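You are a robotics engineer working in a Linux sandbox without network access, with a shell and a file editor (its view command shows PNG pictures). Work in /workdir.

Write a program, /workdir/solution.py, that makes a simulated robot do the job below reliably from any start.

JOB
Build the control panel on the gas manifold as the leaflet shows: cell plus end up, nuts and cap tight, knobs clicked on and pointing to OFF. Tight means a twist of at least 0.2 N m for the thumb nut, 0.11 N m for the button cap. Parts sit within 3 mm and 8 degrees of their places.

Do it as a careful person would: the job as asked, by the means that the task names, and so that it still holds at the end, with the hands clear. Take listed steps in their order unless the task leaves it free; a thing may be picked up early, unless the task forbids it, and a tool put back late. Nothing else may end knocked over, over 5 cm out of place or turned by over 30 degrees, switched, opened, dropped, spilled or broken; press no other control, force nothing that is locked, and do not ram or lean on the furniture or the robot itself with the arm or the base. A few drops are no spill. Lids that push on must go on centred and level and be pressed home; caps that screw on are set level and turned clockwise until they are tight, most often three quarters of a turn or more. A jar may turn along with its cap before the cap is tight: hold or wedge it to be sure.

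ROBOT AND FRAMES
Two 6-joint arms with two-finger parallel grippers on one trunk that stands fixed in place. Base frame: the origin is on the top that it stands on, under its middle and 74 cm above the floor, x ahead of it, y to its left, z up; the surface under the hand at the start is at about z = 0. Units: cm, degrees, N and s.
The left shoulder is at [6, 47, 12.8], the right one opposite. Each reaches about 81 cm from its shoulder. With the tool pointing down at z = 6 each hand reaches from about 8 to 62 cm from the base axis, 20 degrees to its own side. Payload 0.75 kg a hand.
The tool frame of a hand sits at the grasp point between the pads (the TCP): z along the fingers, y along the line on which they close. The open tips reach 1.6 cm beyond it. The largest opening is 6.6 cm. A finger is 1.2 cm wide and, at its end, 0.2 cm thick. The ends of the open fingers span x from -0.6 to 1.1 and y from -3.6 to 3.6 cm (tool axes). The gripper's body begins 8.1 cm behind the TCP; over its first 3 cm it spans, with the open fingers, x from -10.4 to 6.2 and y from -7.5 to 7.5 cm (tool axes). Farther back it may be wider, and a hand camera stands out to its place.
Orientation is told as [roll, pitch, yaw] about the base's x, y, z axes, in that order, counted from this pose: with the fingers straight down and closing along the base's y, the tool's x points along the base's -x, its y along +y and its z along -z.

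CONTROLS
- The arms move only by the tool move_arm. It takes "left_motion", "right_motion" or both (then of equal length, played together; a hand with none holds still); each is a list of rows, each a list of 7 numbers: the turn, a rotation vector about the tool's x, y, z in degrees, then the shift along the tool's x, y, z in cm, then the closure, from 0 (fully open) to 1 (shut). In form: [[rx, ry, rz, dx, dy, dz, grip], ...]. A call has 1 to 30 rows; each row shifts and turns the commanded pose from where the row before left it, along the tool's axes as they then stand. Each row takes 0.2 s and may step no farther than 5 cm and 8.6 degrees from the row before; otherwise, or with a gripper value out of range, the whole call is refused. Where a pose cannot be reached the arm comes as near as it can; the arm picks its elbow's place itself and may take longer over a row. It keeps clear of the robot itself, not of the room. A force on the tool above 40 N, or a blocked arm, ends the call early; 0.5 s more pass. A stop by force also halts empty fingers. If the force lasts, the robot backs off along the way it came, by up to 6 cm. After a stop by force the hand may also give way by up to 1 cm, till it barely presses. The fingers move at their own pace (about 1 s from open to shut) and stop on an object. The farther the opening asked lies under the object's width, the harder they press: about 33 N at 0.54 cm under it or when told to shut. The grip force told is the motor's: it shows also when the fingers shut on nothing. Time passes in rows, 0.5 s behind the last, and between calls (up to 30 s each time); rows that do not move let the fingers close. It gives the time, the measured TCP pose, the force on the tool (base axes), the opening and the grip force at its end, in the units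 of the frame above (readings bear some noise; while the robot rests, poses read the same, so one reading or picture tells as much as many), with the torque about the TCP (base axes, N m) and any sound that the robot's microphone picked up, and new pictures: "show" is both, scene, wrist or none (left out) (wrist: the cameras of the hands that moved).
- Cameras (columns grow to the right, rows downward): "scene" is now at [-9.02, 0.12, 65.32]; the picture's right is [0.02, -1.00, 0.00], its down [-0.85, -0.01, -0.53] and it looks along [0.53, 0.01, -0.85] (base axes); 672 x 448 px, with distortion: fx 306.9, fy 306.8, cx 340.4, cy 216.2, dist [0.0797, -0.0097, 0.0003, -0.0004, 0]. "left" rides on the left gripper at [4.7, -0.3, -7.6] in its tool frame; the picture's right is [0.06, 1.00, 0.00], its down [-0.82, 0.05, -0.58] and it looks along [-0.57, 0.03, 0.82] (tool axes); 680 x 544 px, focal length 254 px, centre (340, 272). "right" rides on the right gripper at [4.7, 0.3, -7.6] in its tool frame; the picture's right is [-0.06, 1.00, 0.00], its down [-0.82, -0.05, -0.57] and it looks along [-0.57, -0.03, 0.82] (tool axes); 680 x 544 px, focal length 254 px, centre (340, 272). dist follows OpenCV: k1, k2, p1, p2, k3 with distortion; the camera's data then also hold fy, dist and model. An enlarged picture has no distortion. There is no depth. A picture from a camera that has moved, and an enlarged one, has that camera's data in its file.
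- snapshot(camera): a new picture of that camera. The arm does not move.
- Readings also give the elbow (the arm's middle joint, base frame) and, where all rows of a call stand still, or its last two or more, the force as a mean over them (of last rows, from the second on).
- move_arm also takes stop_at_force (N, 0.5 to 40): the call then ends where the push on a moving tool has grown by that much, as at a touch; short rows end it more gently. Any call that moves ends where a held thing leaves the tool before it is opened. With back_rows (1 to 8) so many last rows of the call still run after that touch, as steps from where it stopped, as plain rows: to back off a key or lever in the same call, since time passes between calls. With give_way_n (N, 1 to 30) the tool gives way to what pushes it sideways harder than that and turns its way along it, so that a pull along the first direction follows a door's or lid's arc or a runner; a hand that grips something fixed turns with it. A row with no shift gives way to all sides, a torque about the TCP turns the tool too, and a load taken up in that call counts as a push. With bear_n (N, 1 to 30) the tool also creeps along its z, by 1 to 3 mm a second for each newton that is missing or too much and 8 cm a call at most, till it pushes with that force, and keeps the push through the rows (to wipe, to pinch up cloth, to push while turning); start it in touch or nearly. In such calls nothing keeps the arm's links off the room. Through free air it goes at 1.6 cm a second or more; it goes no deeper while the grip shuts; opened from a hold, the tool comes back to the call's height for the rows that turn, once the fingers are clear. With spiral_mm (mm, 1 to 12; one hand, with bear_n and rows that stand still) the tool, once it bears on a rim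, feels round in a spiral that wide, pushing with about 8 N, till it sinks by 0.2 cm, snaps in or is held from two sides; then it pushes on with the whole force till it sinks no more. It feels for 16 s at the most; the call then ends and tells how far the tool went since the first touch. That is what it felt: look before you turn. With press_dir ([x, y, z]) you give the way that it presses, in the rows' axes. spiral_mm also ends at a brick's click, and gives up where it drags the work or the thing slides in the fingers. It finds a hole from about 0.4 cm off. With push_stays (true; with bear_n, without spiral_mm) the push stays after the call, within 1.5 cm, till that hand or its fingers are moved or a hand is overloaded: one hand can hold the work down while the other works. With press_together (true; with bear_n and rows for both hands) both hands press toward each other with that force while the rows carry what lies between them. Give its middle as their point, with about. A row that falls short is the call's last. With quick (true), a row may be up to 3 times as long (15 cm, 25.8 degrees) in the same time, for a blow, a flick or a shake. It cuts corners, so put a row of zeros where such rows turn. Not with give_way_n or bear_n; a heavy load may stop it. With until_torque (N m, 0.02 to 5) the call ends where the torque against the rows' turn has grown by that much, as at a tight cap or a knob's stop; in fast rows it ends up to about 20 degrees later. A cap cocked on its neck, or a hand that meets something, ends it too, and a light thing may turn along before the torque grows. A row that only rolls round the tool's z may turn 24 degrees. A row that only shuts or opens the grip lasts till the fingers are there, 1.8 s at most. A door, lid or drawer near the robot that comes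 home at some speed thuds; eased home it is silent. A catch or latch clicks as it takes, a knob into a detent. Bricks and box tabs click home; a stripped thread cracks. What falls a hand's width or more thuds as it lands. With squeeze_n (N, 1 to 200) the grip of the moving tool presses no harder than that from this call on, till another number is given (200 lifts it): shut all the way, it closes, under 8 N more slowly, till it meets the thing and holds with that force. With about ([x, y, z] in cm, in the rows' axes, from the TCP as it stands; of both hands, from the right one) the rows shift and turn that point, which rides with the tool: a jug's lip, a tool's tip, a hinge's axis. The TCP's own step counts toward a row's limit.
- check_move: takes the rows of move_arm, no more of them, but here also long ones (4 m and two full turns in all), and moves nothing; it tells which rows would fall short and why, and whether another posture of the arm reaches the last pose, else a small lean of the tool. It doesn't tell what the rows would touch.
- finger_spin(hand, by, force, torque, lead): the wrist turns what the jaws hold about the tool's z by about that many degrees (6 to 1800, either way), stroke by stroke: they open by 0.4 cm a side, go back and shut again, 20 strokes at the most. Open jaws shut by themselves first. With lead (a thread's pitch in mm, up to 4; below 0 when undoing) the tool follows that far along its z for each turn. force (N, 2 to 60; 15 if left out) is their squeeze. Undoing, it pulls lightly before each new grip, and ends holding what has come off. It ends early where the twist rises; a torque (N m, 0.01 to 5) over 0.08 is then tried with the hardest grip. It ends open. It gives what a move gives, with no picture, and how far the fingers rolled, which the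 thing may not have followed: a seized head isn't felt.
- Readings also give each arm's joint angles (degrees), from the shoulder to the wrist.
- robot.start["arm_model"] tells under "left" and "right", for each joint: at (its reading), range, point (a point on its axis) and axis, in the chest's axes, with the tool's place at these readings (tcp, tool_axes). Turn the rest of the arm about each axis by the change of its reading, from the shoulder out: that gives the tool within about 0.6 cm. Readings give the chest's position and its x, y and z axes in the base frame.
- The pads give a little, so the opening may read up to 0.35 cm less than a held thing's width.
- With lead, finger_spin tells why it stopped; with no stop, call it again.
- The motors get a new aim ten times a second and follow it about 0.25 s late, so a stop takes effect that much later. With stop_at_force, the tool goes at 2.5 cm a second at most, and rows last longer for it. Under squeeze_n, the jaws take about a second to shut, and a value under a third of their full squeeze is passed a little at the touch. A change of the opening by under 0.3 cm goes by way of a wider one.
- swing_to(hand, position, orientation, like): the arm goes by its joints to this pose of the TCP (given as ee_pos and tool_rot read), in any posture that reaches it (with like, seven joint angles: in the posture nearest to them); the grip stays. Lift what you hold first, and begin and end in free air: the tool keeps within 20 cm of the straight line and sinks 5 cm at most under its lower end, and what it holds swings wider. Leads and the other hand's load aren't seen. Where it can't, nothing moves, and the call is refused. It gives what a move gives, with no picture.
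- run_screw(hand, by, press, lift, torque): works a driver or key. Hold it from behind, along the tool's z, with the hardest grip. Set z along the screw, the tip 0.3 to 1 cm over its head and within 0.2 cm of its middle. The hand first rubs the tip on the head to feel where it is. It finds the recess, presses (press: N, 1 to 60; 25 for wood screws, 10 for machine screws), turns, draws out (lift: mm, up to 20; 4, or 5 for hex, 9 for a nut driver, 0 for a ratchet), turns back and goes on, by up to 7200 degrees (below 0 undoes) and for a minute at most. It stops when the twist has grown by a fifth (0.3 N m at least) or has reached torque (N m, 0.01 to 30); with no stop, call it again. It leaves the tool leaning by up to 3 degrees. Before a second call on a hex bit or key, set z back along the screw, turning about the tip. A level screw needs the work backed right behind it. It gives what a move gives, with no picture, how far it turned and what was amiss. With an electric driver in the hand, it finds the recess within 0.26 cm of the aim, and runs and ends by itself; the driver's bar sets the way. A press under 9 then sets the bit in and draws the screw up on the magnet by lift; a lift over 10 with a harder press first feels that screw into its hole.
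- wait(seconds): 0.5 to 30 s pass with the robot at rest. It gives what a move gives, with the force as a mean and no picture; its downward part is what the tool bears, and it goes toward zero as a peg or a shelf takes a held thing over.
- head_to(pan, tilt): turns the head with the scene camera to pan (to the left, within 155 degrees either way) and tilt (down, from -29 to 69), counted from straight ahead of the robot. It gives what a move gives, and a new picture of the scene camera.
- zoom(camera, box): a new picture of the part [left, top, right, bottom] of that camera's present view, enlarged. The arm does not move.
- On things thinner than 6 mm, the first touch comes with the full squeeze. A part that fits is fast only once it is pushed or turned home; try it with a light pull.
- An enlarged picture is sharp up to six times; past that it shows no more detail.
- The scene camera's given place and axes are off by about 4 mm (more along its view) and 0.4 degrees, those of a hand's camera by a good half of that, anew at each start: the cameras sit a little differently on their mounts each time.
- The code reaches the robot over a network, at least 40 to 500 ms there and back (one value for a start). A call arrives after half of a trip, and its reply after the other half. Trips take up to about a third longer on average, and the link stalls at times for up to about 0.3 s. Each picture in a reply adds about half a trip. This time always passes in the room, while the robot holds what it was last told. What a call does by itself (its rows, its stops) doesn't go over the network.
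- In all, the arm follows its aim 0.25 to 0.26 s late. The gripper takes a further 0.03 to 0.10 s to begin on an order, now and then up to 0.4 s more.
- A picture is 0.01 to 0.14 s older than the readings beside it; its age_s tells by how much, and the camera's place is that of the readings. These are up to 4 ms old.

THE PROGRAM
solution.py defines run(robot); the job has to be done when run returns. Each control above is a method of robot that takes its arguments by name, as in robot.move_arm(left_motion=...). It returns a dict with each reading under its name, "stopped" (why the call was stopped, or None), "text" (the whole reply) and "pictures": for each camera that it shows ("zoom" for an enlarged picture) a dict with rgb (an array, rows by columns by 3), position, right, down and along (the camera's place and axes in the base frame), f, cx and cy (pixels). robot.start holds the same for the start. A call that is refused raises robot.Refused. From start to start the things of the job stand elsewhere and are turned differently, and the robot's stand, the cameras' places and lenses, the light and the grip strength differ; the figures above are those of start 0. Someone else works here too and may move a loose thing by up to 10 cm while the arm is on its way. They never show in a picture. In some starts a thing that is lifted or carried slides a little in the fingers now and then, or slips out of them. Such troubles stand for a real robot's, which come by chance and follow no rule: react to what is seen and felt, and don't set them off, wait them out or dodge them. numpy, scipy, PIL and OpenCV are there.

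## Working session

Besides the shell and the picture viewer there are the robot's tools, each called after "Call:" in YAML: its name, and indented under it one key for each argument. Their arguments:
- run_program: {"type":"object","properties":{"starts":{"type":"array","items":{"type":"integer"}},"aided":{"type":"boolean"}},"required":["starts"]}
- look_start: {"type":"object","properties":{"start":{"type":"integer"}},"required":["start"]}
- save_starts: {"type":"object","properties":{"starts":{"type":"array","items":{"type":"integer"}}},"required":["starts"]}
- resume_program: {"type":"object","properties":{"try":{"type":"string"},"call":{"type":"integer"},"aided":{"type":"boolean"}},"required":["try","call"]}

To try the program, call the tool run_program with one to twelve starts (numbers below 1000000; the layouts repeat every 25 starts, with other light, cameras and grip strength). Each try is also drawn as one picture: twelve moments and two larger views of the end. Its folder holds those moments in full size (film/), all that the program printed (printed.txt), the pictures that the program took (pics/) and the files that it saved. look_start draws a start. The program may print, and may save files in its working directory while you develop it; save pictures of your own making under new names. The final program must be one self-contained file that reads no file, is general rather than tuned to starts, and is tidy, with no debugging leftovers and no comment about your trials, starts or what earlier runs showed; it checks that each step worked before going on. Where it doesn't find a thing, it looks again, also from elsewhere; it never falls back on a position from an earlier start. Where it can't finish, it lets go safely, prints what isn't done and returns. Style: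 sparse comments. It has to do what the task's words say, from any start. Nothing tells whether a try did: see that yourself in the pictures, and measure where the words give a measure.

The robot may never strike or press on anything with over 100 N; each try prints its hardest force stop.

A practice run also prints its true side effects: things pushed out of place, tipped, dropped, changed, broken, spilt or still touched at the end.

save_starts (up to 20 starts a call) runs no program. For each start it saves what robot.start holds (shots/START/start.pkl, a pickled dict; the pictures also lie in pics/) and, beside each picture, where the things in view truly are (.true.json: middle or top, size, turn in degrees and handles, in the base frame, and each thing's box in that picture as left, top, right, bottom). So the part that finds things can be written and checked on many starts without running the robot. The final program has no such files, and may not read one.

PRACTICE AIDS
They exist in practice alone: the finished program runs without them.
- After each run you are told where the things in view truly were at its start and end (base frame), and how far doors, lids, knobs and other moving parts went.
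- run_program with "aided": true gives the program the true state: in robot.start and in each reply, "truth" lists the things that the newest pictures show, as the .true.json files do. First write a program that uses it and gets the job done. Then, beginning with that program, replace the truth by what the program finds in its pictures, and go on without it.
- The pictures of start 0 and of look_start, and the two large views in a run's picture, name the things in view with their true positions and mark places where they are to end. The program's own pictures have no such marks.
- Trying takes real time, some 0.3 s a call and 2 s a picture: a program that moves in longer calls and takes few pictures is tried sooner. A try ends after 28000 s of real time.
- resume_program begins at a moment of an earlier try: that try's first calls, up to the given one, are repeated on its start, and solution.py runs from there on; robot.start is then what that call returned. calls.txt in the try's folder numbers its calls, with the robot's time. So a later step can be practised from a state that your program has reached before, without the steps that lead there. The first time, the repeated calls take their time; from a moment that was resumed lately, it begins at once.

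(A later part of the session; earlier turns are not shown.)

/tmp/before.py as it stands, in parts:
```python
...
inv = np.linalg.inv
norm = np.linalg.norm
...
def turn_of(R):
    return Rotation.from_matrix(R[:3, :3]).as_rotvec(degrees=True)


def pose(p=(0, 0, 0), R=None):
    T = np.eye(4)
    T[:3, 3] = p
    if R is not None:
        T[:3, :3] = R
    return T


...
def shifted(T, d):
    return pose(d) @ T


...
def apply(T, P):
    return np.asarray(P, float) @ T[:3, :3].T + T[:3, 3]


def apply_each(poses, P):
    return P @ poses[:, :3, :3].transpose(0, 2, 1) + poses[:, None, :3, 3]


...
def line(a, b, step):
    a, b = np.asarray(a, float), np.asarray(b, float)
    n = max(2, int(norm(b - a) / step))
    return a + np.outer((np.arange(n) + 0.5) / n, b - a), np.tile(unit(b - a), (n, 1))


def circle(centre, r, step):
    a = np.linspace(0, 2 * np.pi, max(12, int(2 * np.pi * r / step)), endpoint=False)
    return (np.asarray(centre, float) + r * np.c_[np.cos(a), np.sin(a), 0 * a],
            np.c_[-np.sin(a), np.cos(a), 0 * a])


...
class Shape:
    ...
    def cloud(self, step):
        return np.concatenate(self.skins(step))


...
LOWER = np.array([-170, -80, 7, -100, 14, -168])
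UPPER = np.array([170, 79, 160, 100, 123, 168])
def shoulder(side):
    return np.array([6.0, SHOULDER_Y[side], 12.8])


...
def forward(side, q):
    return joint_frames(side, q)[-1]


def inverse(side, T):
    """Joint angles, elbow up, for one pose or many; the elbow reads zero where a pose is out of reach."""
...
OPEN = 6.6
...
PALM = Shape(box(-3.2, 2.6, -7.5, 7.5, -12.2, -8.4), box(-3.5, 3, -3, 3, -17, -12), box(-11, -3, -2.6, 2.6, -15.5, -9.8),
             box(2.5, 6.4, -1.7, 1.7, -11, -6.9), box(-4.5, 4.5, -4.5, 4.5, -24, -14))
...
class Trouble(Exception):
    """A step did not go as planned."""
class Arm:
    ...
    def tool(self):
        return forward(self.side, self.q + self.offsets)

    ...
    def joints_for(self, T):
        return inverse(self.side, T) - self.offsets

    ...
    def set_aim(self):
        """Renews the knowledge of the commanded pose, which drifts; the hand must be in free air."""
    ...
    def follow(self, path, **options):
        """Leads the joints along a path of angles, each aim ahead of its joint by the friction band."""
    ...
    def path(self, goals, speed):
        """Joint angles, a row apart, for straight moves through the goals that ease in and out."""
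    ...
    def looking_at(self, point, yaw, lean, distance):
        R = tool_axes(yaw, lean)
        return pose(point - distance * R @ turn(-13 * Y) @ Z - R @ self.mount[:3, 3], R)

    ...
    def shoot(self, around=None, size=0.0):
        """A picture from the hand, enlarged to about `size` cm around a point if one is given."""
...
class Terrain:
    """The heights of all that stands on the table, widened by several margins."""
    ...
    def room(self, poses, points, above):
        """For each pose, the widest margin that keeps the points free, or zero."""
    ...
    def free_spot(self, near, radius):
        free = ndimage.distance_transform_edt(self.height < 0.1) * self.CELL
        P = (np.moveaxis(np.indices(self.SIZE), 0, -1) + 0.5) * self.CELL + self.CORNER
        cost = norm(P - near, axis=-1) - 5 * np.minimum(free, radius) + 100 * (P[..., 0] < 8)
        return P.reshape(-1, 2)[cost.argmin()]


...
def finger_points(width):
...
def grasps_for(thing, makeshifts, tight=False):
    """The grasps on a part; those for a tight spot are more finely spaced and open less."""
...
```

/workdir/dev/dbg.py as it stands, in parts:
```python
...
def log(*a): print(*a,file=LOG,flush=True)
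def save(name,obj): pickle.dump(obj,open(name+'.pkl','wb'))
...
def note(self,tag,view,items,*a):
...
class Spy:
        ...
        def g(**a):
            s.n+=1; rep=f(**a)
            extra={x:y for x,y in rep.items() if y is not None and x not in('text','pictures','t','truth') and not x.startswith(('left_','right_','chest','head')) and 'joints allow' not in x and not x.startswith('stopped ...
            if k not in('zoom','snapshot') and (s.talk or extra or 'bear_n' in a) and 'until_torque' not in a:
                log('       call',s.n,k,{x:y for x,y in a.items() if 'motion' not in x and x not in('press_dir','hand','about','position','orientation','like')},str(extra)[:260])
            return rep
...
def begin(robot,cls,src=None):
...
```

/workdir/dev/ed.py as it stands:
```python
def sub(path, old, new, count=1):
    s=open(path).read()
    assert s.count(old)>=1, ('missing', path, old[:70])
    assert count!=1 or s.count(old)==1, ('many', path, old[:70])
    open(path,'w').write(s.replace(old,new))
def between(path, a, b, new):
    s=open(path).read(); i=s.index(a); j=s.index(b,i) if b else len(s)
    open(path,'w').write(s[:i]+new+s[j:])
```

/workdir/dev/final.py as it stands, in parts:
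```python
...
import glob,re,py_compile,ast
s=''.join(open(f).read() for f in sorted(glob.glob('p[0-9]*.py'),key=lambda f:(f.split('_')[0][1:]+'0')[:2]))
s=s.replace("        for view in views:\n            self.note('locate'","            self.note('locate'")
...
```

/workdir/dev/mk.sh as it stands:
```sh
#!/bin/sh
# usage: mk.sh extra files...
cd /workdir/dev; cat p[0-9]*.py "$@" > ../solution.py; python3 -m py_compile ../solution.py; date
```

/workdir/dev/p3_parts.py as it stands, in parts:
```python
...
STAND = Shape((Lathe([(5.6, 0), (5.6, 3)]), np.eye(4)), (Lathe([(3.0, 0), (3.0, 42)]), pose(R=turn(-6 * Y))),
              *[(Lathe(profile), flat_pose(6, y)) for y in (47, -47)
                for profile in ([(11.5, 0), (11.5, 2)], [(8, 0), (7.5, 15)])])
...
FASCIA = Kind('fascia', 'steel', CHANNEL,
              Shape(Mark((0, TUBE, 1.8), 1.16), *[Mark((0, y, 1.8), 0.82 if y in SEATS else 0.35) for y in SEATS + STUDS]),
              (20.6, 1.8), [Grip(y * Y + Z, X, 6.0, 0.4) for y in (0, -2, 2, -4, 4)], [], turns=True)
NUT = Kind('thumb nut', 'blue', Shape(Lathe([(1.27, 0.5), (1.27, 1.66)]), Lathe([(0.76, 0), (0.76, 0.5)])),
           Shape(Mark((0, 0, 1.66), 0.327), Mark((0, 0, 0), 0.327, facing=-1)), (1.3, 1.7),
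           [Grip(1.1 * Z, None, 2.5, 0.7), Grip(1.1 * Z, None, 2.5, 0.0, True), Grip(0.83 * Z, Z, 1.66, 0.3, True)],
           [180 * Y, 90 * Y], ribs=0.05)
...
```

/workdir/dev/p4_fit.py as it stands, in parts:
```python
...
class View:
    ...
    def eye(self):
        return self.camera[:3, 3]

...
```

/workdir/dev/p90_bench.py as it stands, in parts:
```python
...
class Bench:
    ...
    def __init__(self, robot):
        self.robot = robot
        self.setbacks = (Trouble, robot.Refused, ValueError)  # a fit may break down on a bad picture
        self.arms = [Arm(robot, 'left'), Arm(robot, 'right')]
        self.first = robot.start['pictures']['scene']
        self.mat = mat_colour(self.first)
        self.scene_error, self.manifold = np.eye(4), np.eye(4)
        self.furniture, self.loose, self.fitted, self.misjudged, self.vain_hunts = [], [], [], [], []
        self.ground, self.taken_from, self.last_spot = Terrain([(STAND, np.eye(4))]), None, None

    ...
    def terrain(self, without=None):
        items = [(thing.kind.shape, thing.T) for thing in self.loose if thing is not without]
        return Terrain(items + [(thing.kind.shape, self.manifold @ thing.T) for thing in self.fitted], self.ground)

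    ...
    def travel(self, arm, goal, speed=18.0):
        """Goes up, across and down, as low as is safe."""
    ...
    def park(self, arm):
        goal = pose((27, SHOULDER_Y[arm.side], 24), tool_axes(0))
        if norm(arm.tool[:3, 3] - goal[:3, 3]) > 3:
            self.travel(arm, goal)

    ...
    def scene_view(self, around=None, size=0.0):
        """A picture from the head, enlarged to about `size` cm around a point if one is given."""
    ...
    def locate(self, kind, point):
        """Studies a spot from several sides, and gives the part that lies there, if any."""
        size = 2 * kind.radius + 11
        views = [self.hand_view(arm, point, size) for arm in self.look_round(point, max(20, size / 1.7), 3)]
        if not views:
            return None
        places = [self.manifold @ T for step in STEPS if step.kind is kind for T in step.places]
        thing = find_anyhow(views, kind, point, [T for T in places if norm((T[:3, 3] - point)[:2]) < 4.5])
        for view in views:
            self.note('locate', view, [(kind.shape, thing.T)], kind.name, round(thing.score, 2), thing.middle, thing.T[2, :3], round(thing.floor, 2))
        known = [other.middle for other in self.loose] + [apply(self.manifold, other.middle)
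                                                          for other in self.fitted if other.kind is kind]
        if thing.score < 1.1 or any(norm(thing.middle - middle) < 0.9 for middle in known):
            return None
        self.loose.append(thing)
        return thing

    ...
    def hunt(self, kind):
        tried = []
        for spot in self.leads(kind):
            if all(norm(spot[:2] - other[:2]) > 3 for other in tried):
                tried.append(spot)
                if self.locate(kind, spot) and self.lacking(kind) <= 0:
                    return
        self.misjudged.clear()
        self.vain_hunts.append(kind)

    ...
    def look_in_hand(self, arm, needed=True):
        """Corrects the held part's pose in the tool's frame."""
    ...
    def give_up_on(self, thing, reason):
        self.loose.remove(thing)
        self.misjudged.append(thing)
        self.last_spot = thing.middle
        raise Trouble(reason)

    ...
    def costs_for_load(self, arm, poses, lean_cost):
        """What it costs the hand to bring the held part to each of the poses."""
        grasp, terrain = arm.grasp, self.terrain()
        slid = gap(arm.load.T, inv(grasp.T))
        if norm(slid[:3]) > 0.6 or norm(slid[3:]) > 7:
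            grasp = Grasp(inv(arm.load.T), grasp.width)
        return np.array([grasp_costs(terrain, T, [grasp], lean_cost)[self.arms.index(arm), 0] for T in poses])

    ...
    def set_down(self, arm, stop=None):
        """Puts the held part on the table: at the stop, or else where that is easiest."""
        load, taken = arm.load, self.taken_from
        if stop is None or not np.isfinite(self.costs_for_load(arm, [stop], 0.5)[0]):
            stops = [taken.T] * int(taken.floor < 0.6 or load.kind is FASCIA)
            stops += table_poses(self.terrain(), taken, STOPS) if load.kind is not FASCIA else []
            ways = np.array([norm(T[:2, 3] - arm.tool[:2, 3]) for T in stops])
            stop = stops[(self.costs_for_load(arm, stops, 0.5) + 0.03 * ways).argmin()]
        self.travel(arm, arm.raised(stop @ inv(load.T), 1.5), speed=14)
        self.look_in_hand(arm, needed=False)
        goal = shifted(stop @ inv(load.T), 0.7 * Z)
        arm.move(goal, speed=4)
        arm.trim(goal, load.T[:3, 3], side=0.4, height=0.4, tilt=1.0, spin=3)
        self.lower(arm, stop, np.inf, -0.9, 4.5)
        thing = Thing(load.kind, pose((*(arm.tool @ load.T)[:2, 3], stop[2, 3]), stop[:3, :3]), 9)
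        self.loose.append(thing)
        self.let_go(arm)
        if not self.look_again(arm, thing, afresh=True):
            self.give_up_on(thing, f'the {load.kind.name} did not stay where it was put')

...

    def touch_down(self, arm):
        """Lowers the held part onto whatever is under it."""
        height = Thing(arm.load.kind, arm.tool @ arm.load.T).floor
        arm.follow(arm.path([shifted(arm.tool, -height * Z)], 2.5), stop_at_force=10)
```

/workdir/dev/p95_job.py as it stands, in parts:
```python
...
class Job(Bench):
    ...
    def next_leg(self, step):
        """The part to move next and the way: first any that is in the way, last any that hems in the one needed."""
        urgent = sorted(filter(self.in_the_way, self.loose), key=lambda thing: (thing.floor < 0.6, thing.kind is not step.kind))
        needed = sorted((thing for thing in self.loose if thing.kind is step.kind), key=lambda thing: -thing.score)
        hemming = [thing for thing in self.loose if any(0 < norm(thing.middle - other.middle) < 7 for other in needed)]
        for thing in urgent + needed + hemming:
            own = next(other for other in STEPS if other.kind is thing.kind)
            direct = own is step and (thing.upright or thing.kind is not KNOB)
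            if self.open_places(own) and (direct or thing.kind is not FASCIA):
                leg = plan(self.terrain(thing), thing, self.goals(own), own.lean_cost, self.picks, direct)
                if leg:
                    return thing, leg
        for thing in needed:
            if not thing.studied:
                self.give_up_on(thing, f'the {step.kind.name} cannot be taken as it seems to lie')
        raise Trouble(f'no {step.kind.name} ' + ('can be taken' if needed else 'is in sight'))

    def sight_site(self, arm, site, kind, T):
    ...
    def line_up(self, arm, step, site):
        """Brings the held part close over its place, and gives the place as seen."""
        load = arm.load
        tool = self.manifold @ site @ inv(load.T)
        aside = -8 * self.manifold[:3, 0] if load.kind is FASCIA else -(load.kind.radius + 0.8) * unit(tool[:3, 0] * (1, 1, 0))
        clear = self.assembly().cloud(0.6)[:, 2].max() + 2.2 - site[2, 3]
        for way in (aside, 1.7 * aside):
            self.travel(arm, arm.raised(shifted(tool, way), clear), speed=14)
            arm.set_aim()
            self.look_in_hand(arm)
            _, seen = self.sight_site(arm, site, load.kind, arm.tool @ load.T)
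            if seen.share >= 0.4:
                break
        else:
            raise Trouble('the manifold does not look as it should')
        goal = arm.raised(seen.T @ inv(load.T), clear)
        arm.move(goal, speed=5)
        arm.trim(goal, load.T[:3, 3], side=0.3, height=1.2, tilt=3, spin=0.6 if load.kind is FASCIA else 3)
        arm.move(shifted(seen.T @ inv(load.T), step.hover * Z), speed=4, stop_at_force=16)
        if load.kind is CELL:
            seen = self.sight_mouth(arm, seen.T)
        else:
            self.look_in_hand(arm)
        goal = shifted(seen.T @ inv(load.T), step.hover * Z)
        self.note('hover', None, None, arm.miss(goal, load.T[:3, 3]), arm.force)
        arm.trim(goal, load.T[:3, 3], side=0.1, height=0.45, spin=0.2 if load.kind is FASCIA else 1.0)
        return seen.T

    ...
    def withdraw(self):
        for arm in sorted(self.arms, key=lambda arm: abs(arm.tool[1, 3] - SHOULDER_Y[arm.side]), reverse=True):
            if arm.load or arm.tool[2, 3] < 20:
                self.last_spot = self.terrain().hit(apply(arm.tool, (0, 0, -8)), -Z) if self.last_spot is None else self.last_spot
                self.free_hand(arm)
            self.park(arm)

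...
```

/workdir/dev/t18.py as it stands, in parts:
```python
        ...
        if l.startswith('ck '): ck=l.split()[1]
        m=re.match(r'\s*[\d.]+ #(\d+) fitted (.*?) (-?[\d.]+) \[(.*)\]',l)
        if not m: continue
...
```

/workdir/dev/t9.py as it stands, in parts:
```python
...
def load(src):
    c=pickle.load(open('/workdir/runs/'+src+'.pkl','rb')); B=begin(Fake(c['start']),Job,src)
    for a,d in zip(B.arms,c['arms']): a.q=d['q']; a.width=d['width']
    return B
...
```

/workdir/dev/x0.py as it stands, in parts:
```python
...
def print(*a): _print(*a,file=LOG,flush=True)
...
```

```bash
cd /workdir/dev; cat p6_arm.py; python3 - <<'E'
import pickle,glob
for f in sorted(glob.glob('../runs/032_start*/probe.pkl')):
    d=pickle.load(open(f,'rb'))
    print(f,len(d))
for T,r in d[:6]:
    print(T.round(2)); print(r)
E
```

```text
# ---------------------------------------------------------------- an arm

OPEN = 6.6
WRIST, ALL_JOINTS = [3, 4, 5], [0, 1, 2, 3, 4, 5]


FINGER_LEVELS = ((1.6, -0.23, 0.75, 0.0, 0.22), (-2.9, -1.88, 1.7, 0.44, 2.1), (-5.2, -3.1, 2.6, 0.6, 2.7),
                 (-6.6, -3.3, 2.7, 0.7, 2.8))
PALM = Shape(box(-3.2, 2.6, -7.5, 7.5, -12.2, -8.4), box(-3.5, 3, -3, 3, -17, -12), box(-11, -3, -2.6, 2.6, -15.5, -9.8),
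             box(2.5, 6.4, -1.7, 1.7, -11, -6.9), box(-4.5, 4.5, -4.5, 4.5, -24, -14))


@functools.cache
def fingers(width, margin=0.0):
    """Both fingers in the tool's frame, from their height, x span and y span at some levels."""
    return Shape(*[Hull([(x, s * (width / 2 + y), z + margin) for z, x0, x1, y0, y1 in levels
                         for x in (x0 - margin, x1 + margin) for y in (y0 - margin, y1 + margin)])
                   for s in (1, -1) for levels in zip(FINGER_LEVELS, FINGER_LEVELS[1:])])


def finger_outlines(width):
    ends = (((0.65, -0.013, 1.59), (-0.13, -0.013, 1.59)), ((-0.3, 0.007, 1.39), (-1.3, 0.284, -1.41)),
            ((0.783, 0.267, 1.44), (1.078, 0.885, -0.01)))
    return Shape(*[Wire(*(np.array(pair) + width / 2 * Y) * (1, s, 1)) for pair in ends for s in (1, -1)])


def friction_band(q):
    """How far each joint's aim must lie from its angle to move it back, and forth, against weight and friction."""
    reach = UPPER_ARM * np.sin(np.radians(q[1])) + FOREARM * np.sin(np.radians(q[1] + q[2]))
    return np.array([[-0.14, -0.13 - 0.05 * reach, -0.78, -0.14, -0.24, -0.16],
                     [0.17, 0.68 - 0.02 * reach, -0.02, 0.15, 0.22, 0.17]])


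class Trouble(Exception):
    """A step did not go as planned."""


class Arm:
    """Moves a hand in true poses, making up for the joints' offsets and friction."""

    def __init__(self, robot, side):
        self.robot, self.side = robot, side
        self.offsets = np.zeros(6)
        self.given_mount = inv(read_pose(robot.start, side)) @ camera_of(robot.start['pictures'][side])
        self.mount = self.given_mount
        self.closure, self.load, self.grasp, self.heard = 0.0, None, None, []
        self.first = robot.start['pictures'][side]
        self.mat = mat_colour(self.first)
        self.take(robot.start)
        self.lose_aim()

    def take(self, reply):
        self.reply = reply
        self.q = inverse(self.side, read_pose(reply, self.side))
        self.width = reply[self.side + '_grip_width']
        self.force = np.array(reply[self.side + '_force'])
        self.twist = -read_pose(reply, self.side)[:3, 2] @ reply[self.side + '_torque']
        if reply.get('heard'):
            self.heard += re.findall('snap|click|pop', str(reply['heard']))
        return reply

    def lose_aim(self):
        self.aim, self.way, self.aim_known = self.q.copy(), np.zeros(6), False

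    @property
    def tool(self):
        return forward(self.side, self.q + self.offsets)

    @property
    def clicked(self):
        return bool(self.heard) and not self.popped

    @property
    def popped(self):
        return self.heard[-1:] == ['pop']

    def holds(self, grasp):
        return abs(self.width + 0.12 - grasp.width) < 0.35

    def joints_for(self, T):
        return inverse(self.side, T) - self.offsets

    def reaches(self, T, margin=0.0):
        q = self.joints_for(T)
        return bool((q > LOWER + margin).all() and (q < UPPER - margin).all())

    def rows_between(self, start, end):
        step = inv(forward(self.side, start)) @ forward(self.side, end)
        if norm(step[:3, 3]) < 4.7 and norm(turn_of(step)) < 8.3:
            return [[*map(float, turn_of(step)), *map(float, step[:3, 3]), self.closure]]
        return self.rows_between(start, (start + end) / 2) + self.rows_between((start + end) / 2, end)

    def play(self, rows, aim, **options):
        """Plays rows that lead to a joint aim. Returns why they ended early, or None."""
        for i in range(0, len(rows), 30):
            reply = self.take(self.robot.move_arm(**{self.side + '_motion': rows[i:i + 30]}, **options))
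            short = [key for key in reply if 'out of reach' in key or 'short' in key]
            if reply['stopped'] or short:
                self.lose_aim()
                reason = reply['stopped'] or short[0]
                self.load = None if 'left the tool' in reason else self.load
                return reason
        self.aim = aim.copy()
        return None

    def send(self, aims, **options):
        aims = list(np.clip(aims, LOWER - 2, UPPER + 2))
        rows = [row for start, end in zip([self.aim] + aims, aims) for row in self.rows_between(start, end)]
        return self.play(rows, aims[-1], **options)

    def roll(self, angle, pace, **options):
        """Turns the wrist alone, by about `pace` degrees a row."""
        n = int(abs(angle) / pace) + 1
        self.way[5] = np.sign(angle)
        return self.play([[0, 0, float(angle / n), 0, 0, 0, self.closure]] * n, self.aim + angle * np.eye(6)[5], **options)

    def set_aim(self):
        """Renews the knowledge of the commanded pose, which drifts; the hand must be in free air."""
        T = forward(self.side, self.q + friction_band(self.q).mean(0))
        angles = Rotation.from_matrix(T[:3, :3] @ DOWN).as_euler('xyz', degrees=True)
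        with contextlib.suppress(self.robot.Refused):
            self.take(self.robot.swing_to(hand=self.side, position=T[:3, 3].tolist(), orientation=angles.tolist(),
                                          like=list(self.reply[self.side + '_joint angles'])))
            self.aim, self.way, self.aim_known = inverse(self.side, T), np.zeros(6), True

    def follow(self, path, **options):
        """Leads the joints along a path of angles, each aim ahead of its joint by the friction band."""
        aims, turned, way = [], self.q.copy(), np.zeros(6)
        for q in path:
            moved = np.abs(q - turned) > 0.08
            way, turned = np.where(moved, np.sign(q - turned), way), np.where(moved, q, turned)
            aims.append(q + np.where(way == 0, self.aim - self.q, np.where(way < 0, *friction_band(q))))
        self.way = np.where(way == 0, self.way, way)
        return self.send(aims + aims[-1:], **options)

    def straight(self, A, B, spacing=0.25):
        """True joint angles along the line from A to B, where it is within reach."""
        start, end = inverse(self.side, A), inverse(self.side, B)
        n = int(max(norm(B[:3, 3] - A[:3, 3]), np.abs(end - start).max() / 5) / spacing) + 2
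        s = np.linspace(0, 1, n)[:, None]
        blend = start + s * (end - start)
        poses = np.array([forward(self.side, q) for q in blend])
        poses[:, :3, 3] = A[:3, 3] + s * (B[:3, 3] - A[:3, 3])
        q = inverse(self.side, poses)
        return np.where(((q > LOWER) & (q < UPPER)).all(), q, blend)

    def path(self, goals, speed):
        """Joint angles, a row apart, for straight moves through the goals that ease in and out."""
        rows = []
        for A, B in zip([self.tool, *goals], goals):
            points = self.straight(A, B, 0.6)
            poses = [forward(self.side, q) for q in points]
            steps = np.array([gap(b, a) for a, b in zip(poses, poses[1:])])
            effort = np.r_[0, np.cumsum(np.maximum(norm(steps[:, :3], axis=1) / speed, norm(steps[:, 3:], axis=1) / 38) + 1e-6)]
            if effort[-1] < 0.01 and B is not goals[-1]:
                continue
            n = int(effort[-1] / 0.2) + 2
            pace = np.minimum(np.minimum(np.arange(n) + 0.7, np.arange(n)[::-1] + 0.45), 1)
            marks = np.cumsum(pace) / pace.sum() * effort[-1]
            rows += list(np.array([np.interp(marks, effort, column) for column in points.T]).T - self.offsets)
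        return rows

    def move(self, *goals, speed=18.0, **options):
        stopped = self.follow(self.path(goals, speed), **options)
        if stopped:
            raise Trouble(stopped)

    def raised(self, T, height):
        """T lifted, and drawn in toward the shoulder as far as that takes."""
        T = shifted(T, height * Z)
        w = T[:3, 3] - HAND * T[:3, 2] - shoulder(self.side)
        spare = np.sqrt(max(60.0 ** 2 - w[2] ** 2, 0)) - norm(w[:2])
        return shifted(T, min(spare, 0) * unit(w * (1, 1, 0)))

    def looking_at(self, point, yaw, lean, distance):
        R = tool_axes(yaw, lean)
        return pose(point - distance * R @ turn(-13 * Y) @ Z - R @ self.mount[:3, 3], R)

    def miss(self, goal, point):
        """How far the given point of the tool, and its attitude, are from the goal."""
        return gap(goal @ pose(point), self.tool @ pose(point))

    def rates(self, point):
        """The nudge of a point of the tool for a degree at each joint."""
        J = jacobian(self.side, self.q + self.offsets)
        return np.r_[np.radians(J[:3] + np.cross(J[3:].T, self.tool[:3, :3] @ point).T), J[3:]]

    def creep(self, shift, steer, point):
        """A short straight step, along with a sideways and spinning correction by the wrist alone."""
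        J = self.rates(point)
        change = np.linalg.solve(J, np.r_[shift, 0, 0, 0])
        if norm(steer[:2]) > 0.025 or abs(steer[5]) > 0.1:
            change[WRIST] += np.linalg.solve(J[np.ix_([0, 1, 5], WRIST)], steer[[0, 1, 5]])
        self.step(change)

    def trim(self, goal, point=(0, 0, 0), side=0.08, height=0.2, tilt=1.2, spin=1.0):
        """Closes in on the goal, with as few of the big, sticky joints as will do, and at last with none."""
        limits = np.array([side, side, height, tilt, tilt, spin])
        for attempt in range(6):
            miss = self.miss(goal, point) / limits
            if attempt >= 3:
                miss[2:5] = 0
            if max(norm(miss[:2]), abs(miss[2]), norm(miss[3:5]), abs(miss[5])) < 1:
                return
            J = self.rates(point) / limits[:, None]
            for joints in (WRIST, [1] + WRIST, [0] + WRIST, [0, 1] + WRIST, [1, 2] + WRIST, ALL_JOINTS):
                step = np.zeros(6)
                step[joints] = np.linalg.lstsq(J[:, joints], miss, rcond=None)[0]
                left = miss - J @ step
                if max(abs(left[2]), norm(left[3:5])) < 0.75 or attempt >= 3:
                    break
            self.step(step)

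    def step(self, change, **options):
        """A small change of the joints' angles; joints that are not asked to move keep their aim."""
        way = np.where(np.abs(change) > 0.04, np.sign(change), 0)
        back, forth = friction_band(self.q)
        fresh = self.q + change + (back + forth) / 2 + 0.85 * way * (forth - back) / 2
        aim = np.where(way == 0, self.aim, np.where(way == self.way, self.aim + change, fresh))
        self.way = np.where(way == 0, self.way, way)
        stopped = self.send([(self.aim + aim) / 2, aim], **options)
        if stopped:
            raise Trouble(stopped)

    def relax(self):
        """Eases off till hardly any force is left, so that the hand stays put when it lets go."""
        for _ in range(10):
            excess = self.force - np.clip(self.force, (-3, -3, -np.inf), (3, 3, 2))
            if norm(excess) < 1.5:
                break
            self.way = np.zeros(6)
            self.send([self.aim + np.linalg.solve(self.rates(Z), np.r_[np.clip(excess / 40, -0.15, 0.15), 0, 0, 0])])

    def feel_for_hole(self, force, width):
        down = self.tool[:3, :3].T @ -Z
        if not self.send([self.aim] * 2, bear_n=force, spiral_mm=width, press_dir=down.tolist()):
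            self.lose_aim()

    def set_width(self, width, squeeze=200):
        self.closure = float(np.clip(1 - width / OPEN, 0, 1))
        self.send([self.aim], squeeze_n=squeeze)

    def shoot(self, around=None, size=0.0):
        """A picture from the hand, enlarged to about `size` cm around a point if one is given."""
        if around is None:
            picture = self.robot.snapshot(camera=self.side)['pictures'][self.side]
        else:
            picture = enlarge(self.robot, self.side, self.first, apply(inv(self.tool @ self.mount), around), size)
        view = View(picture)
        view.mat = self.mat
        view.q, view.width = inverse(self.side, view.camera @ inv(self.given_mount)), self.width
        self.place_view(view)
        return view

    def place_view(self, view):
        view.tool = forward(self.side, view.q + self.offsets)
        view.camera = view.tool @ self.mount
        view.cover = [(fingers(round(view.width, 1), 0.07), view.tool)]
        view.blind[:] = 0
        for body, _, _ in view.cover[0][0].members:
            outline = cv2.convexHull(view.project(apply(view.tool, body.corners)).astype(np.int32))
            cv2.fillConvexPoly(view.blind, outline, 1)


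def enlarge(robot, camera, lens, point, height):
    """An enlarged picture about `height` cm high around a point given in the camera's frame."""
    size = np.array(lens['rgb'].shape[1::-1])
    half = size / 2 * np.clip(height / point[2] * lens['f'] / size[1], 1 / 6, 0.95)
    centre = np.clip(point[:2] / point[2] * lens['f'] + (lens['cx'], lens['cy']), half, size - half)
    corners = [int(round(v)) for v in (*(centre - half), *(centre + half))]
    return robot.zoom(camera=camera, box=corners)['pictures']['zoom']


../runs/032_start116/probe.pkl 130
../runs/032_start141/probe.pkl 130
../runs/032_start166/probe.pkl 130
../runs/032_start191/probe.pkl 130
../runs/032_start41/probe.pkl 130
../runs/032_start91/probe.pkl 130
[[ -0.4    0.91  -0.1   24.18]
 [  0.88   0.41   0.21 -44.57]
 [  0.23   0.    -0.97   1.95]
 [  0.     0.     0.     1.  ]]
{'stopped': None, 'text': 'every row is in reach', 'every row is in reach': ''}
[[  0.29   0.95   0.13  23.34]
 [  0.86  -0.32   0.39 -56.61]
 [  0.42   0.    -0.91   3.2 ]
 [  0.     0.     0.     1.  ]]
{'stopped': None, 'text': 'every row is in reach', 'every row is in reach': ''}
[[ -0.37  -0.9   -0.23  21.62]
 [ -0.77   0.44  -0.47 -53.86]
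 [  0.52   0.    -0.85   2.88]
 [  0.     0.     0.     1.  ]]
{'stopped': None, 'text': 'every row is in reach', 'every row is in reach': ''}
[[ -0.27  -0.96   0.12  22.2 ]
 [ -0.87   0.3    0.39 -47.88]
 [ -0.41   0.    -0.91   3.37]
 [  0.     0.     0.     1.  ]]
{'stopped': None, 'text': "right hand would fall short: row 2 (row 2: the arm would meet the robot's body; short by 2.4 cm and 0.0 degrees; no clear posture reaches the last pose from here; it does with the tool turned by [-7.0, 12.0, 4.0] degrees about the base axes)", 'right hand would fall short': "row 2 (row 2: the arm would meet the robot's body; short by 2.4 cm and 0.0 degrees; no clear posture reaches the last pose from here; it does with the tool turned by [-7.0, 12.0, 4.0] degrees about the base axes)"}
[[-6.600e-01 -3.000e-02 -7.500e-01  1.750e+01]
 [-2.000e-02  1.000e+00 -2.000e-02 -4.443e+01]
 [ 7.500e-01  0.000e+00 -6.600e-01  2.150e+00]
 [ 0.000e+00  0.000e+00  0.000e+00  1.000e+00]]
{'stopped': None, 'text': "right hand would fall short: row 1, 2 (row 1: the arm would meet the robot's body; short by 1.6 cm and 4.0 degrees; another posture of the arm reaches the last pose)", 'right hand would fall short': "row 1, 2 (row 1: the arm would meet the robot's body; short by 1.6 cm and 4.0 degrees; another posture of the arm reaches the last pose)"}
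[[ -0.29  -0.95   0.06  22.61]
 [ -0.94   0.3    0.19 -46.93]
 [ -0.19   0.    -0.98   1.74]
 [  0.     0.     0.     1.  ]]
{'stopped': None, 'text': 'every row is in reach', 'every row is in reach': ''}
```

```bash
cd /workdir/dev; cat > t40.py <<'E'
import pickle,glob,re,collections
import numpy as np
src=''.join(open(f).read() for f in sorted(glob.glob('p[0-9]*.py')))
exec(src)
D=[]
for f in sorted(glob.glob('../runs/032_start*/probe.pkl')):
    D+=pickle.load(open(f,'rb'))
cnt=collections.Counter()
for T,r in D:
    t=r.get('text',r.get('refused'))
    cnt[re.sub(r'-?[\d.]+','#',t)[:170]]+=1
for k,v in cnt.most_common(): print(v,k)
Ts=np.array([T for T,r in D]); txt=[r.get('text',r.get('refused')) for T,r in D]
ok=np.array(['every row' in t for t in txt])
row2=np.array([('row 2 (' in t or 'row 1, 2' in t) for t in txt])
only2=np.array(['short: row 2 (' in t for t in txt])
near=norm(apply_each(Ts,PALM.cloud(4.0))[...,:2]-shoulder('right')[:2],axis=-1).min(1)
for lo in np.arange(7,15,0.5):
    m=(near>=lo)&(near<lo+0.5)
    if m.any(): print(lo,m.sum(),'ok',ok[m].sum(),'only2',only2[m].sum(),'row2',row2[m].sum())
E
python3 t40.py
```

```text
480 every row is in reach
151 right hand would fall short: row # (row #: the arm would meet the robot's body; short by # cm and # degrees; no clear posture reaches the last pose from here; it does wit
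75 right hand would fall short: row #, # (row #: the arm would meet the robot's body; short by # cm and # degrees; no clear posture reaches the last pose from here)
32 right hand would fall short: row #, # (row #: joint # at its end (# is at the shoulder); short by # cm and # degrees; another posture of the arm reaches the last pose)
14 right hand would fall short: row #, # (row #: the arm would meet the robot's body; short by # cm and # degrees; no clear posture reaches the last pose from here; it does 
11 right hand would fall short: row #, # (row #: joint # at its end (# is at the shoulder); short by # cm and # degrees; no clear posture reaches the last pose from here; it
7 right hand would fall short: row #, # (row #: the arm would meet the robot's body; short by # cm and # degrees; another posture of the arm reaches the last pose)
7 right hand would fall short: row # (row #: the arm would meet the robot's body; short by # cm and # degrees; no clear posture reaches the last pose from here)
3 right hand would fall short: row # (row #: the arm would meet the robot's body; short by # cm and # degrees; another posture of the arm reaches the last pose)
7.0 55 ok 8 only2 31 row2 47
7.5 69 ok 18 only2 35 row2 51
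8.0 80 ok 32 only2 23 row2 48
8.5 64 ok 37 only2 18 row2 27
9.0 55 ok 29 only2 15 row2 26
9.5 60 ok 30 only2 16 row2 30
10.0 60 ok 41 only2 10 row2 19
10.5 76 ok 61 only2 4 row2 15
11.0 55 ok 42 only2 4 row2 13
11.5 69 ok 56 only2 2 row2 13
12.0 50 ok 43 only2 1 row2 7
12.5 35 ok 34 only2 0 row2 1
13.0 51 ok 49 only2 1 row2 2
```

```bash
cd /workdir/runs/031_start114; grep -v "  step " log.txt | grep -n "PLAN\|TROUBLE" | tail -32 | cut -c1-260
```

```text
5: 107.7     PLAN valve right [ 15.77 -31.75   2.6 ] 1.0 -> None width 2.4 lean 8
21: 197.2     PLAN valve right [ 43.21 -17.4    2.6 ] 1.0 -> None width 2.4 lean 22
37: 274.0     PLAN valve right [ 40.51 -29.66   2.6 ] 1.0 -> (array([11.5,  6.5,  0. ]), np.float64(1.0)) width 2.4 lean 0
46: 326.3     PLAN valve left [11.38  6.52  2.35] 1.0 -> None width 2.4 lean 0
65: 400.2     PLAN valve left [  8.14 -10.73   2.6 ] 1.0 -> None width 2.4 lean 8
81: 475.5     PLAN fascia left [22.15  4.73  0.9 ] 1.0 -> None width 6.0 lean 0
97: 541.3     PLAN thumb nut right [45.53 -5.66  0.85] 1.0 -> None width 2.5 lean 0
122: 723.5     PLAN thumb nut right [ 27.57 -42.92   0.85] 1.0 -> (array([21.9, -0.1,  0. ]), np.float64(1.0)) width 2.5 lean 0
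125: 736.9     TROUBLE the thumb nut is not where it was 
129: 745.3     TROUBLE the thumb nut cannot be taken as it seems to lie 
136: 797.3     PLAN thumb nut right [ 17.76 -42.63   0.85] 1.0 -> (array([21.9, -0.1,  0. ]), np.float64(1.0)) width 2.5 lean 33
139: 812.8     TROUBLE right hand out of reach, approached as far as the arm can 
143: 821.8     PLAN thumb nut right [ 17.79 -42.57   0.98] 1.0 -> (array([21.9, -0.1,  0. ]), np.float64(1.0)) width 2.5 lean 33
146: 843.9     TROUBLE right hand out of reach, approached as far as the arm can 
150: 853.0     PLAN thumb nut right [ 17.82 -42.57   1.02] 1.0 -> (array([21.9, -0.1,  0. ]), np.float64(1.0)) width 2.5 lean 33
153: 874.6     TROUBLE right hand out of reach, approached as far as the arm can 
157: 883.4     PLAN thumb nut right [ 17.78 -42.56   1.03] 1.0 -> (array([21.9, -0.1,  0. ]), np.float64(1.0)) width 2.5 lean 33
160: 904.9     TROUBLE right hand out of reach, approached as far as the arm can 
164: 913.8     PLAN thumb nut right [ 17.82 -42.58   0.99] 1.0 -> (array([21.9, -0.1,  0. ]), np.float64(1.0)) width 2.5 lean 33
167: 935.6     TROUBLE right hand out of reach, approached as far as the arm can 
171: 944.8     PLAN thumb nut right [ 17.82 -42.54   1.12] 1.0 -> (array([21.9, -0.1,  0. ]), np.float64(1.0)) width 2.5 lean 33
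174: 967.5     TROUBLE right hand out of reach, approached as far as the arm can 
178: 976.5     PLAN thumb nut right [ 17.83 -42.57   1.04] 1.0 -> (array([21.9, -0.1,  0. ]), np.float64(1.0)) width 2.5 lean 33
181: 998.2     TROUBLE right hand out of reach, approached as far as the arm can 
```

```bash
cd /workdir/dev; cat >> t40.py <<'E'
img=np.full((900,900,3),255,np.uint8)
def px(p): return (int(200+(p[0]-6)*30), int(680-(p[1]+47)*30))
for r in (8,10,12,14,16,18,20): cv2.circle(img,px((6,-47)),r*30,(210,210,210),1)
cv2.rectangle(img,px((6-10.2,-47+10.2)),px((6+10.2,-47-10.2)),(200,150,0),1)
for T,t,o,o2,n in zip(Ts,txt,ok,only2,near):
    if o: c=(0,160,0)
    elif o2: c=(0,0,255)
    elif 'body' in t: c=(255,0,255)
    else: continue
    p=T[:3,3]; cv2.circle(img,px(p),4 if n>10.5 else 2,c,-1)
    cv2.line(img,px(p),px(p-T[:3,2]*1.5),c,1)
cv2.circle(img,px((17.8,-42.6)),38,(255,0,0),2)
cv2.imwrite('/tmp/probe.png',img)
E
python3 t40.py >/dev/null; ls /workdir/runs/031_start114/ | head -60 | tr '\n' ' '
```

```text
calls.txt ck_129.pkl ck_152.pkl ck_193.pkl ck_238.pkl ck_272.pkl ck_364.pkl ck_378.pkl ck_393.pkl ck_406.pkl ck_419.pkl ck_432.pkl ck_445.pkl ck_45.pkl ck_458.pkl ck_471.pkl ck_84.pkl film film.png log.txt n001.jpg n001.pkl n002.jpg n002.pkl n003.jpg n003.pkl n004.jpg n004.pkl n005.jpg n005.pkl n006.jpg n006.pkl n007.jpg n007.pkl n008.jpg n008.pkl n009.jpg n009.pkl n010.jpg n010.pkl n011.jpg n011.pkl n012.jpg n012.pkl n013.jpg n013.pkl n014.jpg n014.pkl n015.jpg n015.pkl n016.jpg n016.pkl n017.jpg n017.pkl n018.jpg n018.pkl n019.jpg n019.pkl n020.jpg n020.pkl 
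```

View /tmp/probe.png

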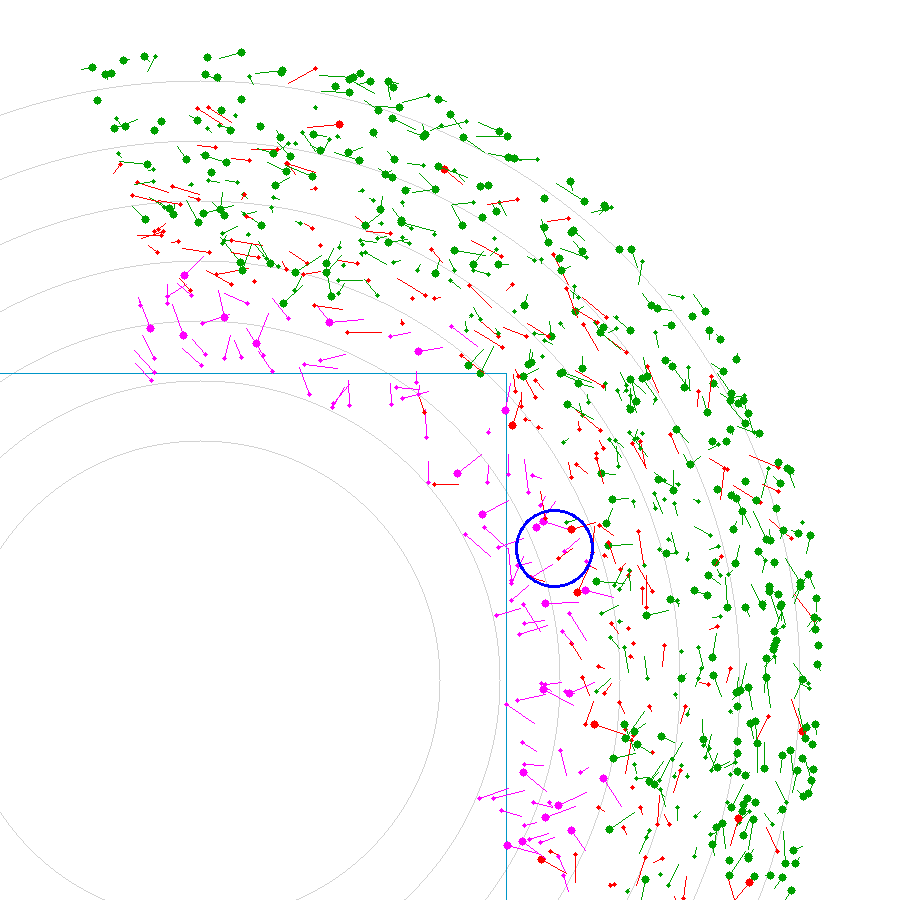

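```bash
cd /workdir/dev; mkdir -p ../bak6; cp p[0-9]*.py ../bak6/; cat ed.py; cat e8.py; cat dbg.py; cat e6.py; cat t9.py
```

```text
def sub(path, old, new, count=1):
    s=open(path).read()
    assert s.count(old)>=1, ('missing', path, old[:70])
    assert count!=1 or s.count(old)==1, ('many', path, old[:70])
    open(path,'w').write(s.replace(old,new))
def between(path, a, b, new):
    s=open(path).read(); i=s.index(a); j=s.index(b,i) if b else len(s)
    open(path,'w').write(s[:i]+new+s[j:])
def run(robot): drive(robot,'025_start29/ck_890')
import pickle, time, traceback
from PIL import Image, ImageDraw
np.set_printoptions(precision=2, suppress=True, linewidth=220)
LOG=open('log.txt','w'); COUNT=[0]
def log(*a): print(*a,file=LOG,flush=True)
def save(name,obj): pickle.dump(obj,open(name+'.pkl','wb'))
def lite(view):
    v=copy.copy(view); v.maps={}; d=dict(v.__dict__); d.pop('tones'); d['cover']=[]; return d
def note(self,tag,view,items,*a):
    t=max(arm.reply['t'] for arm in self.arms)
    if view is None: return log('%6.1f    '%t,tag,*a)
    COUNT[0]+=1; log('%6.1f #%03d'%(t,COUNT[0]),tag,*a)
    im=view.rgb.copy()
    for (shape,T),col in zip(items,itertools.cycle([(0,255,255),(255,0,255),(255,255,0)])):
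        P,D,w=view.edges(shape,T,min(.3,4/view.scale_at(T[:3,3])))
        for u in view.project(apply(T,P)).round().astype(int): im[u[1],u[0]]=col
    Image.fromarray(im[::-1,::-1] if hasattr(view,'q') else im).save('n%03d.jpg'%COUNT[0],quality=92)
    if KEEP: save('n%03d'%COUNT[0],(tag,lite(view),[T for s,T in items]))
Bench.note=note; KEEP=True
KINDS=[VALVE,NUT,RING,KNOB,CELL,CAP,FASCIA]
class Spy:
    def __init__(s,r): s.r=r; s.n=0; s.start=r.start; s.Refused=r.Refused; s.talk=False
    def __getattr__(s,k):
        f=getattr(s.r,k)
        def g(**a):
            s.n+=1; rep=f(**a)
            extra={x:y for x,y in rep.items() if y is not None and x not in('text','pictures','t','truth') and not x.startswith(('left_','right_','chest','head')) and 'joints allow' not in x and not x.startswith('stopped in') and 'stops so far' not in x}
            if k not in('zoom','snapshot') and (s.talk or extra or 'bear_n' in a) and 'until_torque' not in a:
                log('       call',s.n,k,{x:y for x,y in a.items() if 'motion' not in x and x not in('press_dir','hand','about','position','orientation','like')},str(extra)[:260])
            return rep
        return g
def checkpoint(B,name):
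    th=lambda t:t and (KINDS.index(t.kind),t.T,t.score,t.studied)
    save('ck_'+name,dict(n=B.robot.n,start=START[0],arms=[{k:(th(v) if k=='load' else v and (v.T,v.width) if k=='grasp' else v) for k,v in a.__dict__.items() if k not in('robot','reply')} for a in B.arms],mis=[th(t) for t in B.misjudged],spot=B.last_spot,err=B.scene_error,M=B.manifold,furn=[T for s,T in B.furniture],loose=[th(t) for t in B.loose],fitted=[th(t) for t in B.fitted]))
    log('ck',name)
START=[None]
def begin(robot,cls,src=None):
    spy=Spy(robot)
    if src is None:
        START[0]=dict(robot.start); return cls(spy)
    c=pickle.load(open('/workdir/runs/'+src+'.pkl','rb')); START[0]=spy.start=c['start']; spy.n=c['n']; B=cls(spy); th=lambda t:t and Thing(KINDS[t[0]],*t[1:])
    for a,d in zip(B.arms,c['arms']): a.__dict__.update(d); a.load=th(d['load']); a.grasp=d.get('grasp') and Grasp(*d['grasp']); a.take(robot.start)
    B.misjudged=[th(t) for t in c.get('mis',[])]; B.last_spot=c.get('spot'); B.scene_error,B.manifold=c['err'],c['M']; B.furniture=[(f[0],T) for f,T in zip(FURNITURE,c['furn'])]; B.loose=[th(t) for t in c['loose']]; B.fitted=[th(t) for t in c['fitted']]
    B.ground=Terrain([(STAND,np.eye(4)),(MANIFOLD,B.manifold),(WALL,B.manifold)]+B.furniture)
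    B.finished=Terrain([(s.kind.shape,B.manifold@T) for s in STEPS for T in s.places],B.ground); return B

def listing(B): log('   LOOSE',[(t.kind.name.split()[-1],*t.middle.round().astype(int)[:2].tolist(),round(float(t.score),1))+((round(float(t.T[2,2]),1),) if t.T[2,2]<.9 else ()) for t in B.loose])
_survey=Bench.survey
def survey(B):
    _survey(B); listing(B)
    if B.tries: B.note('scene',B.scene_view((38,0,0),75),[(t.kind.shape,t.T) for t in B.loose])
Bench.survey=survey
_advance=Job.advance
def advance(B,step):
    checkpoint(B,str(B.robot.n)); _advance(B,step)
Job.advance=advance
def drive(robot,src=None,ready=True):
    B=begin(robot,Job,src)
    try:
        B.build(ready=ready and src is not None); B.finish(); log('END',[t.kind.name for t in B.loose])
    except Exception as e:
        log('FAILED',traceback.format_exc()[-900:]); print('FAILED',e)
    B.note('end',B.scene_view(B.manifold[:3,3]+4*Z,32),[])
def run(robot): drive(robot)
from devlib import *
exec(open('dbg.py').read().replace("open('log.txt','w')","sys.stdout").replace('KEEP=True','KEEP=False'))
class Fake:
    Refused=Exception
    def __init__(s,start): s.start=start
def load(src):
    c=pickle.load(open('/workdir/runs/'+src+'.pkl','rb')); B=begin(Fake(c['start']),Job,src)
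    for a,d in zip(B.arms,c['arms']): a.q=d['q']; a.width=d['width']
    return B
if __name__=='__main__':
    B=load('018_start11/ck_105'); arm=B.arms[1]; print(arm.tool[:3,3],arm.q)
    th=[t for t in B.loose if t.kind is VALVE and abs(t.middle[1]+10.6)<1][0]; step=STEPS[0]
    leg=plan(B.terrain(th),th,B.manifold@np.array(B.open_places(step)),1.5,lambda s:np.zeros(s))
    goal=arm.raised(th.T@leg.grasp.T,6.5); print(goal,arm.joints_for(goal),arm.joints_for(th.T@leg.grasp.T))
    for h in(0,2,4,8): T=arm.raised(goal,h); print(h,arm.joints_for(T),B.terrain().room(T[None],finger_points(3.7),1),B.terrain().room(T[None],PALM.cloud(2.),1.5))
```

```bash
cd /workdir/dev; python3 - <<'E'
from ed import *
# 1: a fitted part taken for a loose one
sub('p90_bench.py','''        known = [other.middle for other in self.loose] + [apply(self.manifold, other.middle)
                                                          for other in self.fitted if other.kind is kind]
        if thing.score < 1.1 or any(norm(thing.middle - middle) < 0.9 for middle in known):
            return None
''','''        known = [other.middle for other in self.loose + self.phantoms]
        known += [apply(self.manifold, other.middle) for other in self.fitted if other.kind is kind]
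        if thing.score < 1.1 or any(max(norm(way[:2]), way[2]) < 0.9 for way in thing.middle - np.reshape(known, (-1, 3))):
            return None
''')
sub('p90_bench.py','''        self.furniture, self.loose, self.fitted, self.misjudged, self.vain_hunts = [], [], [], [], []
''','''        self.furniture, self.loose, self.fitted = [], [], []
        self.misjudged, self.phantoms, self.vain_hunts = [], [], []
''')
sub('p90_bench.py','''        self.misjudged.clear()
''','''        self.misjudged, self.phantoms = [], []
''')
sub('p95_job.py','''        for thing in needed:
            if not thing.studied:
                self.give_up_on(thing, f'the {step.kind.name} cannot be taken as it seems to lie')
        raise Trouble(f'no {step.kind.name} ' + ('can be taken' if needed else 'is in sight'))
''','''        if not needed:
            raise Trouble(f'no {step.kind.name} is in sight')
        doubtful = min(needed, key=lambda thing: thing.studied)
        self.phantoms += [doubtful] * doubtful.studied
        self.give_up_on(doubtful, f'the {step.kind.name} cannot be taken as it seems to lie')
''')
# 4: a part that has turned in the fingers
sub('p95_job.py','''            self.look_in_hand(arm)
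            _, seen = self.sight_site''','''            self.look_in_hand(arm)
            if np.isinf(self.costs_for_load(arm, [shifted(self.manifold @ site, max(0, step.floor) * Z)], 0)[0]):
                raise Trouble(f'the {load.kind.name} has turned in the hand')
            _, seen = self.sight_site''')
sub('p90_bench.py','''            ways = np.array([norm(T[:2, 3] - arm.tool[:2, 3]) for T in stops])
            stop = stops[(self.costs_for_load(arm, stops, 0.5) + 0.03 * ways).argmin()]
''','''            costs = self.costs_for_load(arm, stops, 0.5) + [0.03 * norm(T[:2, 3] - arm.tool[:2, 3]) for T in stops]
            if np.isinf(costs.min()) and load.kind is not FASCIA:
                raise Trouble(f'the {load.kind.name} cannot be set level as it is held')
            stop = stops[costs.argmin()]
''')
between('p90_bench.py','    def touch_down',None,'''    def touch_down(self, arm):
        """Lowers the held part just as it is held: onto a free spot if it can, else onto whatever is under it."""
        points = np.r_[finger_points(round(arm.width, 1)), apply(arm.load.T, arm.load.kind.shape.cloud(0.3))]
        spot = self.terrain().free_spot(arm.tool[:2, 3], arm.load.kind.radius + 5)
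        with contextlib.suppress(*self.setbacks):
            self.travel(arm, pose((*spot, 10), arm.tool[:3, :3]), speed=14)
        height = apply(arm.tool, points)[:, 2].min() - 0.1
        arm.follow(arm.path([shifted(arm.tool, -height * Z)], 2.5), stop_at_force=10)
        self.last_spot = apply(arm.tool, Z)

''')
E
tail -c 300 p90_bench.py | cat -A | tail -4; tail -c 120 ../bak6/p90_bench.py | cat -A; cat > e11.py <<'E'
def long_row(side,a,b,c):
    step=inv(forward(side,a))@forward(side,b); return [*map(float,turn_of(step)),*map(float,step[:3,3]),float(c)]
def run(robot):
    B=begin(robot,Job,'031_start114/ck_393'); arm=B.arms[1]; B.withdraw()
    nut=[t for t in B.loose if t.kind is NUT][0]; log(nut.middle)
    B.note('scene',B.scene_view((14,-44,0),30),[(NUT.shape,nut.T),(STAND,np.eye(4))])
    for yaw,lean in((0,0),(90,20)):
        B.travel(arm,arm.looking_at(np.array([19,-43,0.]),yaw,lean,26)); B.note('hand',arm.shoot(nut.middle,18),[(NUT.shape,nut.T),(STAND,np.eye(4))])
    B.park(arm); arm.set_aim()
    empty=Terrain([]); grasps=grasps_for(nut,True); tools=nut.T@np.array([g.T for g in grasps])
    lean=np.degrees(np.arccos(np.clip(-tools[:,2,2],-1,1))); q=inverse('right',tools)
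    ok=(lean<70)&(np.abs(tools[:,2,1])<0.6)&((q>LOWER+2)&(q<UPPER-2)).all(1)
    near=norm(apply_each(tools,PALM.cloud(2.0))[...,:2]-shoulder('right')[:2],axis=-1).min(1)
    idx=[i for i in np.flatnonzero(ok&(near>8)) if empty.room(tools[i:i+1],finger_points(grasps[i].span),0.1)[0]>0]
    log(len(idx)); data=[]
    for i in sorted(idx,key=lambda i:-near[i])[:260]:
        T=tools[i]; c=1-grasps[i].opening/OPEN
        qs=[arm.aim]+[arm.joints_for(x) for x in(pose((26,-45,16),T[:3,:3]),shifted(T,6*Z),T)]
        try: rep=robot.check_move(right_motion=[long_row('right',a,b,c) for a,b in zip(qs,qs[1:])])['text']
        except robot.Refused as e: rep='refused '+str(e)
        data.append((T,grasps[i].width,rep))
    save('probe',data)
E
./mk.sh dbg.py e11.py
```

```text
        height = apply(arm.tool, points)[:, 2].min() - 0.1$
        arm.follow(arm.path([shifted(arm.tool, -height * Z)], 2.5), stop_at_force=10)$
        self.last_spot = apply(arm.tool, Z)$
$
d, arm.tool @ arm.load.T).floor$
        arm.follow(arm.path([shifted(arm.tool, -height * Z)], 2.5), stop_at_force=10)$
$
$
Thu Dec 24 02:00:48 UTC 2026
```

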